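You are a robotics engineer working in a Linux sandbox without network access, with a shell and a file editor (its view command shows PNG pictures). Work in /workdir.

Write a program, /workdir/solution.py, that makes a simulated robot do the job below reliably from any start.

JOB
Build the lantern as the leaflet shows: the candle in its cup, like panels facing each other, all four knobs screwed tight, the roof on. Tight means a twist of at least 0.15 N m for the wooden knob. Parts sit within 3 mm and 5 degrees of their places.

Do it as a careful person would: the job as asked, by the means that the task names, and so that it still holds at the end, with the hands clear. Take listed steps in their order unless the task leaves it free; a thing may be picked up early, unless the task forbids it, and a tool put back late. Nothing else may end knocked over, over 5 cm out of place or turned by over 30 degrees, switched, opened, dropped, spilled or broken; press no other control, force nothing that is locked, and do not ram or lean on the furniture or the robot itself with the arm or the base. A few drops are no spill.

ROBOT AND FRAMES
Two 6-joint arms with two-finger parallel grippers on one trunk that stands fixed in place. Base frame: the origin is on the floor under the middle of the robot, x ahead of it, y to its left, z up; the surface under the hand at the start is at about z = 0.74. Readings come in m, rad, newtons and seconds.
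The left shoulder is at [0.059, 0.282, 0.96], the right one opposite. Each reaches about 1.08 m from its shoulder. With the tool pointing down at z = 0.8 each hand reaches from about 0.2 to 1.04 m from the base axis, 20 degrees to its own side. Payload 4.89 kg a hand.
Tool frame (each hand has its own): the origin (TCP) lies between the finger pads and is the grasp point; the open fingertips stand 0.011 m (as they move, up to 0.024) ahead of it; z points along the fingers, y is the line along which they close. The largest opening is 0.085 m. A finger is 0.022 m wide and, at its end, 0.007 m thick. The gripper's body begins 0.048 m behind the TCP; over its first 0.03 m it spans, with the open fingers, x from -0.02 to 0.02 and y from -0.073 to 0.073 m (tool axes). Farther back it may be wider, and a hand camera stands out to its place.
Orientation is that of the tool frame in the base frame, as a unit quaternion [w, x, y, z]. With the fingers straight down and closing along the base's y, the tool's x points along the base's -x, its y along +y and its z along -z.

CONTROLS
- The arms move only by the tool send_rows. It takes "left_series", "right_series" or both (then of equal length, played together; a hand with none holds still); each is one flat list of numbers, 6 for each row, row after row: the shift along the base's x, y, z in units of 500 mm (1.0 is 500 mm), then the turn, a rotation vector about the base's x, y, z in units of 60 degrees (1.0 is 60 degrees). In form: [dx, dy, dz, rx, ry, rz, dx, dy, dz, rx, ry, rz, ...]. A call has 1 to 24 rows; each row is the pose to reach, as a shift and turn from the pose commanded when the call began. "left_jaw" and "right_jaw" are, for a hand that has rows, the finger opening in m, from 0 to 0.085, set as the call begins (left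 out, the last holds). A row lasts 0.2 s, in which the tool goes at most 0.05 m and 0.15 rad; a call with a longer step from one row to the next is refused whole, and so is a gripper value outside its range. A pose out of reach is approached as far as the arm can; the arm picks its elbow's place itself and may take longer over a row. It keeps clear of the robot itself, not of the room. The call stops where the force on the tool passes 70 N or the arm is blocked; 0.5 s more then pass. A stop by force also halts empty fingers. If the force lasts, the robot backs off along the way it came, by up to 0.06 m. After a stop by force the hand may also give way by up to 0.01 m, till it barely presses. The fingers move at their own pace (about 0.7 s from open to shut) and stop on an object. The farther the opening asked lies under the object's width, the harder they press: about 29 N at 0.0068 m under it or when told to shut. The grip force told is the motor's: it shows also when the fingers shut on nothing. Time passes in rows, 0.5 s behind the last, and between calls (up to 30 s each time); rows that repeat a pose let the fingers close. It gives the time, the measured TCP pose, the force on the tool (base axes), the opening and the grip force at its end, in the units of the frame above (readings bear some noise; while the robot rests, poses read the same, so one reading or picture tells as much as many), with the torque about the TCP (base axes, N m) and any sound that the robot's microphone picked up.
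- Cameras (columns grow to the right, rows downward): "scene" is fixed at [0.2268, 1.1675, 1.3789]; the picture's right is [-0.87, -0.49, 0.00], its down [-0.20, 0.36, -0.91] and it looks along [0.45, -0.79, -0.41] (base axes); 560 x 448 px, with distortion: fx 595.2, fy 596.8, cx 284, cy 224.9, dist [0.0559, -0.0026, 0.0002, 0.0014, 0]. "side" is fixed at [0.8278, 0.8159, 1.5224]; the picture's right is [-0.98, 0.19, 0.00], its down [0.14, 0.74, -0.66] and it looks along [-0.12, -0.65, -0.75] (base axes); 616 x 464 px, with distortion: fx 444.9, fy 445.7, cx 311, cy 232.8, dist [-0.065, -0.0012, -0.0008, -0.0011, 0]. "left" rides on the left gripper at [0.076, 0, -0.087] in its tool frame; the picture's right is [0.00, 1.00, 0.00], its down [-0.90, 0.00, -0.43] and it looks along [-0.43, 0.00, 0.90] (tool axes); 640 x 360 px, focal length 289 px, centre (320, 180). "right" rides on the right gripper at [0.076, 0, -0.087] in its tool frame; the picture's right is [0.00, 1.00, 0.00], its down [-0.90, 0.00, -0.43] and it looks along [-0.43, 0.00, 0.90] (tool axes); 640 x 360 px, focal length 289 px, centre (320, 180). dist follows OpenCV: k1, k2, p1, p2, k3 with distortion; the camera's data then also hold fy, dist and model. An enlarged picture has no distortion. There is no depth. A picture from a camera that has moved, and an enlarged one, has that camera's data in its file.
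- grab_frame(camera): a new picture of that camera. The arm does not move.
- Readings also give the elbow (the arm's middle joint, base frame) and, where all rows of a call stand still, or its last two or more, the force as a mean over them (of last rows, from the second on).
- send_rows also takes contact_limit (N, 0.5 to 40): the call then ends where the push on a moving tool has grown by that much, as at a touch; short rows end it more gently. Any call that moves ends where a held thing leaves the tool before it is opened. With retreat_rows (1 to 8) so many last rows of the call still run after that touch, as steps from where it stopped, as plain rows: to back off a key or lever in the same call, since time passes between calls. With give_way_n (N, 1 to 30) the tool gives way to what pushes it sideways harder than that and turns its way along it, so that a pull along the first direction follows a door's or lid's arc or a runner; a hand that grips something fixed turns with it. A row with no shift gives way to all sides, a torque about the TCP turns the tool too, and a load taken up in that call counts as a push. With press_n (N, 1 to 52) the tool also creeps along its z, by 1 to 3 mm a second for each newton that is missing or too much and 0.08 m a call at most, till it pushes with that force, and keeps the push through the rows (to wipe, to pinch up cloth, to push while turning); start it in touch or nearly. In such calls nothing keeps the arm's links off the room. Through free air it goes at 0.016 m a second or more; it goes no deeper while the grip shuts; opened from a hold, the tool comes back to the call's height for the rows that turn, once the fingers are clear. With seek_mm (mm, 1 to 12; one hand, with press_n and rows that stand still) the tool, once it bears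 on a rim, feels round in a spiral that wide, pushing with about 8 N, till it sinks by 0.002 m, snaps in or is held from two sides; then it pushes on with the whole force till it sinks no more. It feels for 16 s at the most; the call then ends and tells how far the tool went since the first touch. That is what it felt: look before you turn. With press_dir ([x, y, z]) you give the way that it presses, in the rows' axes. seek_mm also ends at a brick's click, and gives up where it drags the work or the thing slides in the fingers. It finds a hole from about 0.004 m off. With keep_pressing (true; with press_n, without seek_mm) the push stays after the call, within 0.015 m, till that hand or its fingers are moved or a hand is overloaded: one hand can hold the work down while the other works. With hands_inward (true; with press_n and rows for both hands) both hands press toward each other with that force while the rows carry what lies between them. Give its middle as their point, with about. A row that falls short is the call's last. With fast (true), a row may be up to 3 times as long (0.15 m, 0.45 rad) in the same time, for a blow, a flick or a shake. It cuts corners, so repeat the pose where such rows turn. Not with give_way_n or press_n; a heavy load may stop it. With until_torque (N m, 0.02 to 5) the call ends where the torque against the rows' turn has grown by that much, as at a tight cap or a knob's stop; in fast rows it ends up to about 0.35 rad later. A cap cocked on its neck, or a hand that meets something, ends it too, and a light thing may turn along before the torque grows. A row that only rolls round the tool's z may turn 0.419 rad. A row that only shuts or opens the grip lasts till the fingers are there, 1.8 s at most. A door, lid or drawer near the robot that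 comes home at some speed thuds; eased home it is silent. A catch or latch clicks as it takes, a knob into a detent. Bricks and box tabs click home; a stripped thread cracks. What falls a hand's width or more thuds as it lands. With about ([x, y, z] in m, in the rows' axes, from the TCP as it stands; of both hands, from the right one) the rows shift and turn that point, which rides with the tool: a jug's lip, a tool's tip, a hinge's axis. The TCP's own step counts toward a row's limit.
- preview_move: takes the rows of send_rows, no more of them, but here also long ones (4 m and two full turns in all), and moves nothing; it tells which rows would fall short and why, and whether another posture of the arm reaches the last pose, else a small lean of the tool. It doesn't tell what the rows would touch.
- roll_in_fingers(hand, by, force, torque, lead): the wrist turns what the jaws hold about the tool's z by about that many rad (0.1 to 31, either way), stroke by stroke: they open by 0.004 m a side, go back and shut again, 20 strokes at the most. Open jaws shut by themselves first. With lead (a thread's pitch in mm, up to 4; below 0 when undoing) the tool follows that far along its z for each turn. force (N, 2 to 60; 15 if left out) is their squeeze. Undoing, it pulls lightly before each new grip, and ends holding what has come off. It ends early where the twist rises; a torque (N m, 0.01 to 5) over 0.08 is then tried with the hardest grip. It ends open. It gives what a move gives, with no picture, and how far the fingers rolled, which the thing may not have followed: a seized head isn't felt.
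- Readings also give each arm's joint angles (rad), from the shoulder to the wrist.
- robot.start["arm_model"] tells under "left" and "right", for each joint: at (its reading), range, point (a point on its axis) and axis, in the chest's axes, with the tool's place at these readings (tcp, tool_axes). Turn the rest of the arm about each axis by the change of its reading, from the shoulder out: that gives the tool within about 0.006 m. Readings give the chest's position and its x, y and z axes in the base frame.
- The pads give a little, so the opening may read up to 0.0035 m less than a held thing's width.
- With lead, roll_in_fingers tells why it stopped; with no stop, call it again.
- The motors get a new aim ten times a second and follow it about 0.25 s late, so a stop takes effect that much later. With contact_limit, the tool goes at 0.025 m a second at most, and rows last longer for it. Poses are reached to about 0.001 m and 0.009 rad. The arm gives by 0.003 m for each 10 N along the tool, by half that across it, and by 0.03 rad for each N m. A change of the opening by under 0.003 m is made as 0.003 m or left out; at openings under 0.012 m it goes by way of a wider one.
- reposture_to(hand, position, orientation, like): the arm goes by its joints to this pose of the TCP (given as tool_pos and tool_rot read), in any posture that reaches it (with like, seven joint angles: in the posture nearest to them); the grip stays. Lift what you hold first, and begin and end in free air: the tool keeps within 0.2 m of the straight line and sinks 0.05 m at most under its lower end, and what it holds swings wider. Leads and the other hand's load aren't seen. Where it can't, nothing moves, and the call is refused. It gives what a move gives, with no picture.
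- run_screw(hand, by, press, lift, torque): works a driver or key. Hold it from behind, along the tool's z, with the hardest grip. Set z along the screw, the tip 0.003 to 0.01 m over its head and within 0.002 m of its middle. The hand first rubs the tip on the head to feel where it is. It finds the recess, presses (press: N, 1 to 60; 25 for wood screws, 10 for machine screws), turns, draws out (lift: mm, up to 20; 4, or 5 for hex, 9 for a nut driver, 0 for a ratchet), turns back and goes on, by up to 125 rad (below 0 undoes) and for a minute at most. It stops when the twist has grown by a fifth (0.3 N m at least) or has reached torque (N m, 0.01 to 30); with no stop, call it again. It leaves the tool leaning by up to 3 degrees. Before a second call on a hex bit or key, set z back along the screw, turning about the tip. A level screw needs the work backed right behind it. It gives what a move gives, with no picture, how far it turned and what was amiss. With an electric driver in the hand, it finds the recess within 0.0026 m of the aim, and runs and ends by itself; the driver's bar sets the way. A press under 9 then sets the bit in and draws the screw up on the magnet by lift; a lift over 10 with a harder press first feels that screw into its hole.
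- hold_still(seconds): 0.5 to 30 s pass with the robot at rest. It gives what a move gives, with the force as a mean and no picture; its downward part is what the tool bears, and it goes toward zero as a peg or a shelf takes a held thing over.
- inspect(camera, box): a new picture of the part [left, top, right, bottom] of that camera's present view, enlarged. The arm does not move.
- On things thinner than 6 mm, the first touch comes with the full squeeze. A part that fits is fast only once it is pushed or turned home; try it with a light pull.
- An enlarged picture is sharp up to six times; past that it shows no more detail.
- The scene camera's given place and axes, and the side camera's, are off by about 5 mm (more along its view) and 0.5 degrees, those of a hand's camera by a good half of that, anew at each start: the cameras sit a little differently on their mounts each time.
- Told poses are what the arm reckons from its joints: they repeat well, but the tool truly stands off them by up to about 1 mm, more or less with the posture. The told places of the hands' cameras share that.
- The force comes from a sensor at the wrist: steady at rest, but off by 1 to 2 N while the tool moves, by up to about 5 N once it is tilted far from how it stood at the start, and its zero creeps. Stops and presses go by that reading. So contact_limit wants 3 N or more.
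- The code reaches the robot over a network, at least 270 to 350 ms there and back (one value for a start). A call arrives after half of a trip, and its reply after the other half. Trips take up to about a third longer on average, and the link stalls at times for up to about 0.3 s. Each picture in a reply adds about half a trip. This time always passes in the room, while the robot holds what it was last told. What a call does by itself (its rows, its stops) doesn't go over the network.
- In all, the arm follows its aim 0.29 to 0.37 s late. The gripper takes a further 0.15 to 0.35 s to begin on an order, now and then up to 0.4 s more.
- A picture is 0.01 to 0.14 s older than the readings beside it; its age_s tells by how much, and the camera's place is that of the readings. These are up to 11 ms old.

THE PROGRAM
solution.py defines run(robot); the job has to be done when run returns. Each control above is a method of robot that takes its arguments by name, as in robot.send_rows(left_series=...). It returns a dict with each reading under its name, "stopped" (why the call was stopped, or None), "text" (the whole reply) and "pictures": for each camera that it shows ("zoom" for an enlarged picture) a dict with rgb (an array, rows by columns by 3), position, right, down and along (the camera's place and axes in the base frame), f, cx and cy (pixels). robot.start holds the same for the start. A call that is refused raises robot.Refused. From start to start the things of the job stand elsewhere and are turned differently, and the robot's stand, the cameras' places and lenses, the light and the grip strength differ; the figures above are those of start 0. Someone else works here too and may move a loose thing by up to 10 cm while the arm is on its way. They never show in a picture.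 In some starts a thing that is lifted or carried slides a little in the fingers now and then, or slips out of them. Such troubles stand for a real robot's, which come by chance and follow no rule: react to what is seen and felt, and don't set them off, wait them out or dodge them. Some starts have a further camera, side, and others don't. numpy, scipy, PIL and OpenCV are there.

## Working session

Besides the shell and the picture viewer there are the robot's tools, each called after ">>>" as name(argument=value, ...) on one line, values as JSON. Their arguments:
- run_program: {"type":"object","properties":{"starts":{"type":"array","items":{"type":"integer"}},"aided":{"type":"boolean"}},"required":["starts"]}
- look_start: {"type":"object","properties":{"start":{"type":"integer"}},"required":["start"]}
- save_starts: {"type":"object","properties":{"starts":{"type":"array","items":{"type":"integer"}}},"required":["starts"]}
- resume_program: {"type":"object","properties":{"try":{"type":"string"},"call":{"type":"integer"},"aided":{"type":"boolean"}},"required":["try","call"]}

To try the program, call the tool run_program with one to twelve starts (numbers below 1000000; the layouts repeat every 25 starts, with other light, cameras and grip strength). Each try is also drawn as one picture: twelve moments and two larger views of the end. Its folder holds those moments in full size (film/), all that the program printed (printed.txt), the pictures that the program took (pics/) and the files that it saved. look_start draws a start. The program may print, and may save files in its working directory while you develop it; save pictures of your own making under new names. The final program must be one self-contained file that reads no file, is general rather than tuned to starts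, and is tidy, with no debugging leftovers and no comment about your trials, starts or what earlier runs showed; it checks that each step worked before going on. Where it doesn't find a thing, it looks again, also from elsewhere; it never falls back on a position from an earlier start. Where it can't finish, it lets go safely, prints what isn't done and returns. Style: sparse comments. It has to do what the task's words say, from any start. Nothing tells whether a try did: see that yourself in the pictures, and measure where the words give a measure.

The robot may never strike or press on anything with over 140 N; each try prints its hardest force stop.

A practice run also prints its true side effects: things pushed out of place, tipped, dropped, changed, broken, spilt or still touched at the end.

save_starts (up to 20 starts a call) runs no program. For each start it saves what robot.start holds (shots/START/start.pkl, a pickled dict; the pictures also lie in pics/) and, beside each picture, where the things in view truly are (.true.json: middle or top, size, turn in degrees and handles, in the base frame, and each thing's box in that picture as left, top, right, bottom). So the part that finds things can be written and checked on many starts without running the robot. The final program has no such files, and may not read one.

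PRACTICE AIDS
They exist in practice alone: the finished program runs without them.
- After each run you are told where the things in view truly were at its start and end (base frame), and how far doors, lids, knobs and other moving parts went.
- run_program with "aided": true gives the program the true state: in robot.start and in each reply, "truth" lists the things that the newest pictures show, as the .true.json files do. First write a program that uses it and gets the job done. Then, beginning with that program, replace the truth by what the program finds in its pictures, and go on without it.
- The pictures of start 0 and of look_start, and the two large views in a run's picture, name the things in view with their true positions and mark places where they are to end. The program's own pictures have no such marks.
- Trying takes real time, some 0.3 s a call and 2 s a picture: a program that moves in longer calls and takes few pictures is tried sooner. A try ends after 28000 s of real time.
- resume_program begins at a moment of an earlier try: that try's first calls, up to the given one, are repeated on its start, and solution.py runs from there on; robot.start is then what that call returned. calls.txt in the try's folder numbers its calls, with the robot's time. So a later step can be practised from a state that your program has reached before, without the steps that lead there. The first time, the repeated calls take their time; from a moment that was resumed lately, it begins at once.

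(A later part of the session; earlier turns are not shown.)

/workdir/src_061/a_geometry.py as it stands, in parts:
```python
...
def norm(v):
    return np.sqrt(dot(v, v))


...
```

```bash
cd /workdir && cat > /tmp/tol.py <<'E'
import numpy as np
# base, cup, candle, 4 posts, 4 panels, frame, roof, 3 knobs: x y (mm), turn
R={
157:"689 -47 -9;689 -47 0;689 -47 0;751 -2 -9;643 15 -99;734 -109 -7;627 -93 -100;698 7 171;636 -38 82;681 -101 171;742 -54 -99;689 -47 -99;689 -48 171;750 -2 0;734 -109 0;643 14 0",
158:"687 -58 141;688 -58 0;689 -58 0;679 19 -129;612 -66 -129;763 -49 -130;696 -133 -39;654 -99 -38;645 -24 51;721 -15 -39;729 -91 -129;688 -58 -39;688 -59 141;679 18 0;612 -66 0;763 -50 0",
159:"728 22 -127;728 23 0;729 24 0;739 -53 -127;717 99 -126;652 11 -126;803 34 -127;696 -20 -36;684 55 54;760 67 -37;771 -9 -126;727 23 -37;728 23 -126;717 98 0;739 -53 0;803 34 0",
160:"697 -32 178;698 -33 0;698 -32 0;753 20 -91;645 24 -92;750 -88 -92;642 -85 -93;699 22 178;644 -31 88;696 -87 178;752 -34 -92;697 -32 178;698 -32 -91;753 20 0;750 -88 0;645 23 0",
161:"712 19 -41;712 19 0;712 20 0;718 -58 -131;706 95 -131;789 25 -131;636 13 -131;677 -22 -41;671 54 50;747 61 -40;754 -16 -130;712 19 -40;712 20 140;636 13 0;706 95 0;789 25 0",
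162:"733 -17 -34;733 -16 0;733 -17 0;748 -91 -123;658 -31 -124;808 -1 -123;718 58 -123;703 -61 -34;688 14 56;763 28 -34;778 -47 56;732 -17 -34;732 -17 -123;748 -91 0;658 -32 0;808 -1 0",
163:"688 37 168;688 38 0;688 38 0;752 79 -102;646 101 -101;729 -27 -102;623 -5 -102;699 90 168;634 48 78;676 -16 -12;740 25 -102;688 36 -12;687 36 -12;730 -27 0;624 -5 0;646 101 0",
164:"725 -4 79;725 -4 0;726 -4 0;789 39 -101;661 -47 169;767 -68 -101;682 59 -101;736 49 169;672 6 79;714 -58 -11;778 -14 -101;724 -4 -101;725 -5 -11;768 -67 0;682 59 0;788 39 0",
165:"709 51 -172;709 51 0;709 51 0;754 112 -81;770 5 -82;663 -10 -82;647 96 -171;700 104 -171;655 42 99;716 -3 -172;763 60 -81;709 50 -81;709 50 99;647 96 0;663 -11 0;770 5 0",
166:"730 33 -140;731 33 0;732 34 0;724 -43 -140;654 40 -142;807 26 -140;738 109 -140;690 -2 -50;697 75 39;772 68 -50;766 -9 -140;731 32 130;731 33 -50;806 26 0;737 109 0;654 40 0"}
C=np.array([[54,54],[54,-54],[-54,54],[-54,-54]]);S=np.array([[54,0],[-54,0],[0,54],[0,-54]]);O=np.zeros((1,2))
for s,t in R.items():
    P=np.array([p.split() for p in t.split(';')],float);a=np.radians(P[0,2])
    L=(P[:,:2]-P[0,:2])@np.array([[np.cos(a),-np.sin(a)],[np.sin(a),np.cos(a)]])
    seats=[O]*3+[C]*4+[S]*4+[O]*2+[C]*3
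    d=[np.linalg.norm(q-l,axis=1).min() for q,l in zip(seats,L)]
    ang=np.abs((P[3:13,2]-P[0,2]+45)%90-45)
    print(s,'worst offset %.1f mm, worst turn %.0f deg, like panels opposite:'%(max(d),ang.max()),np.linalg.norm(L[7]+L[9])<4 and np.linalg.norm(L[8]+L[10])<4)
E
python3 /tmp/tol.py
```

```text
157 worst offset 1.5 mm, worst turn 2 deg, like panels opposite: True
158 worst offset 2.0 mm, worst turn 1 deg, like panels opposite: True
159 worst offset 2.2 mm, worst turn 1 deg, like panels opposite: True
160 worst offset 1.4 mm, worst turn 1 deg, like panels opposite: True
161 worst offset 1.3 mm, worst turn 1 deg, like panels opposite: True
162 worst offset 1.4 mm, worst turn 1 deg, like panels opposite: True
163 worst offset 1.4 mm, worst turn 1 deg, like panels opposite: True
164 worst offset 1.2 mm, worst turn 0 deg, like panels opposite: True
165 worst offset 1.6 mm, worst turn 1 deg, like panels opposite: True
166 worst offset 2.2 mm, worst turn 2 deg, like panels opposite: True
```

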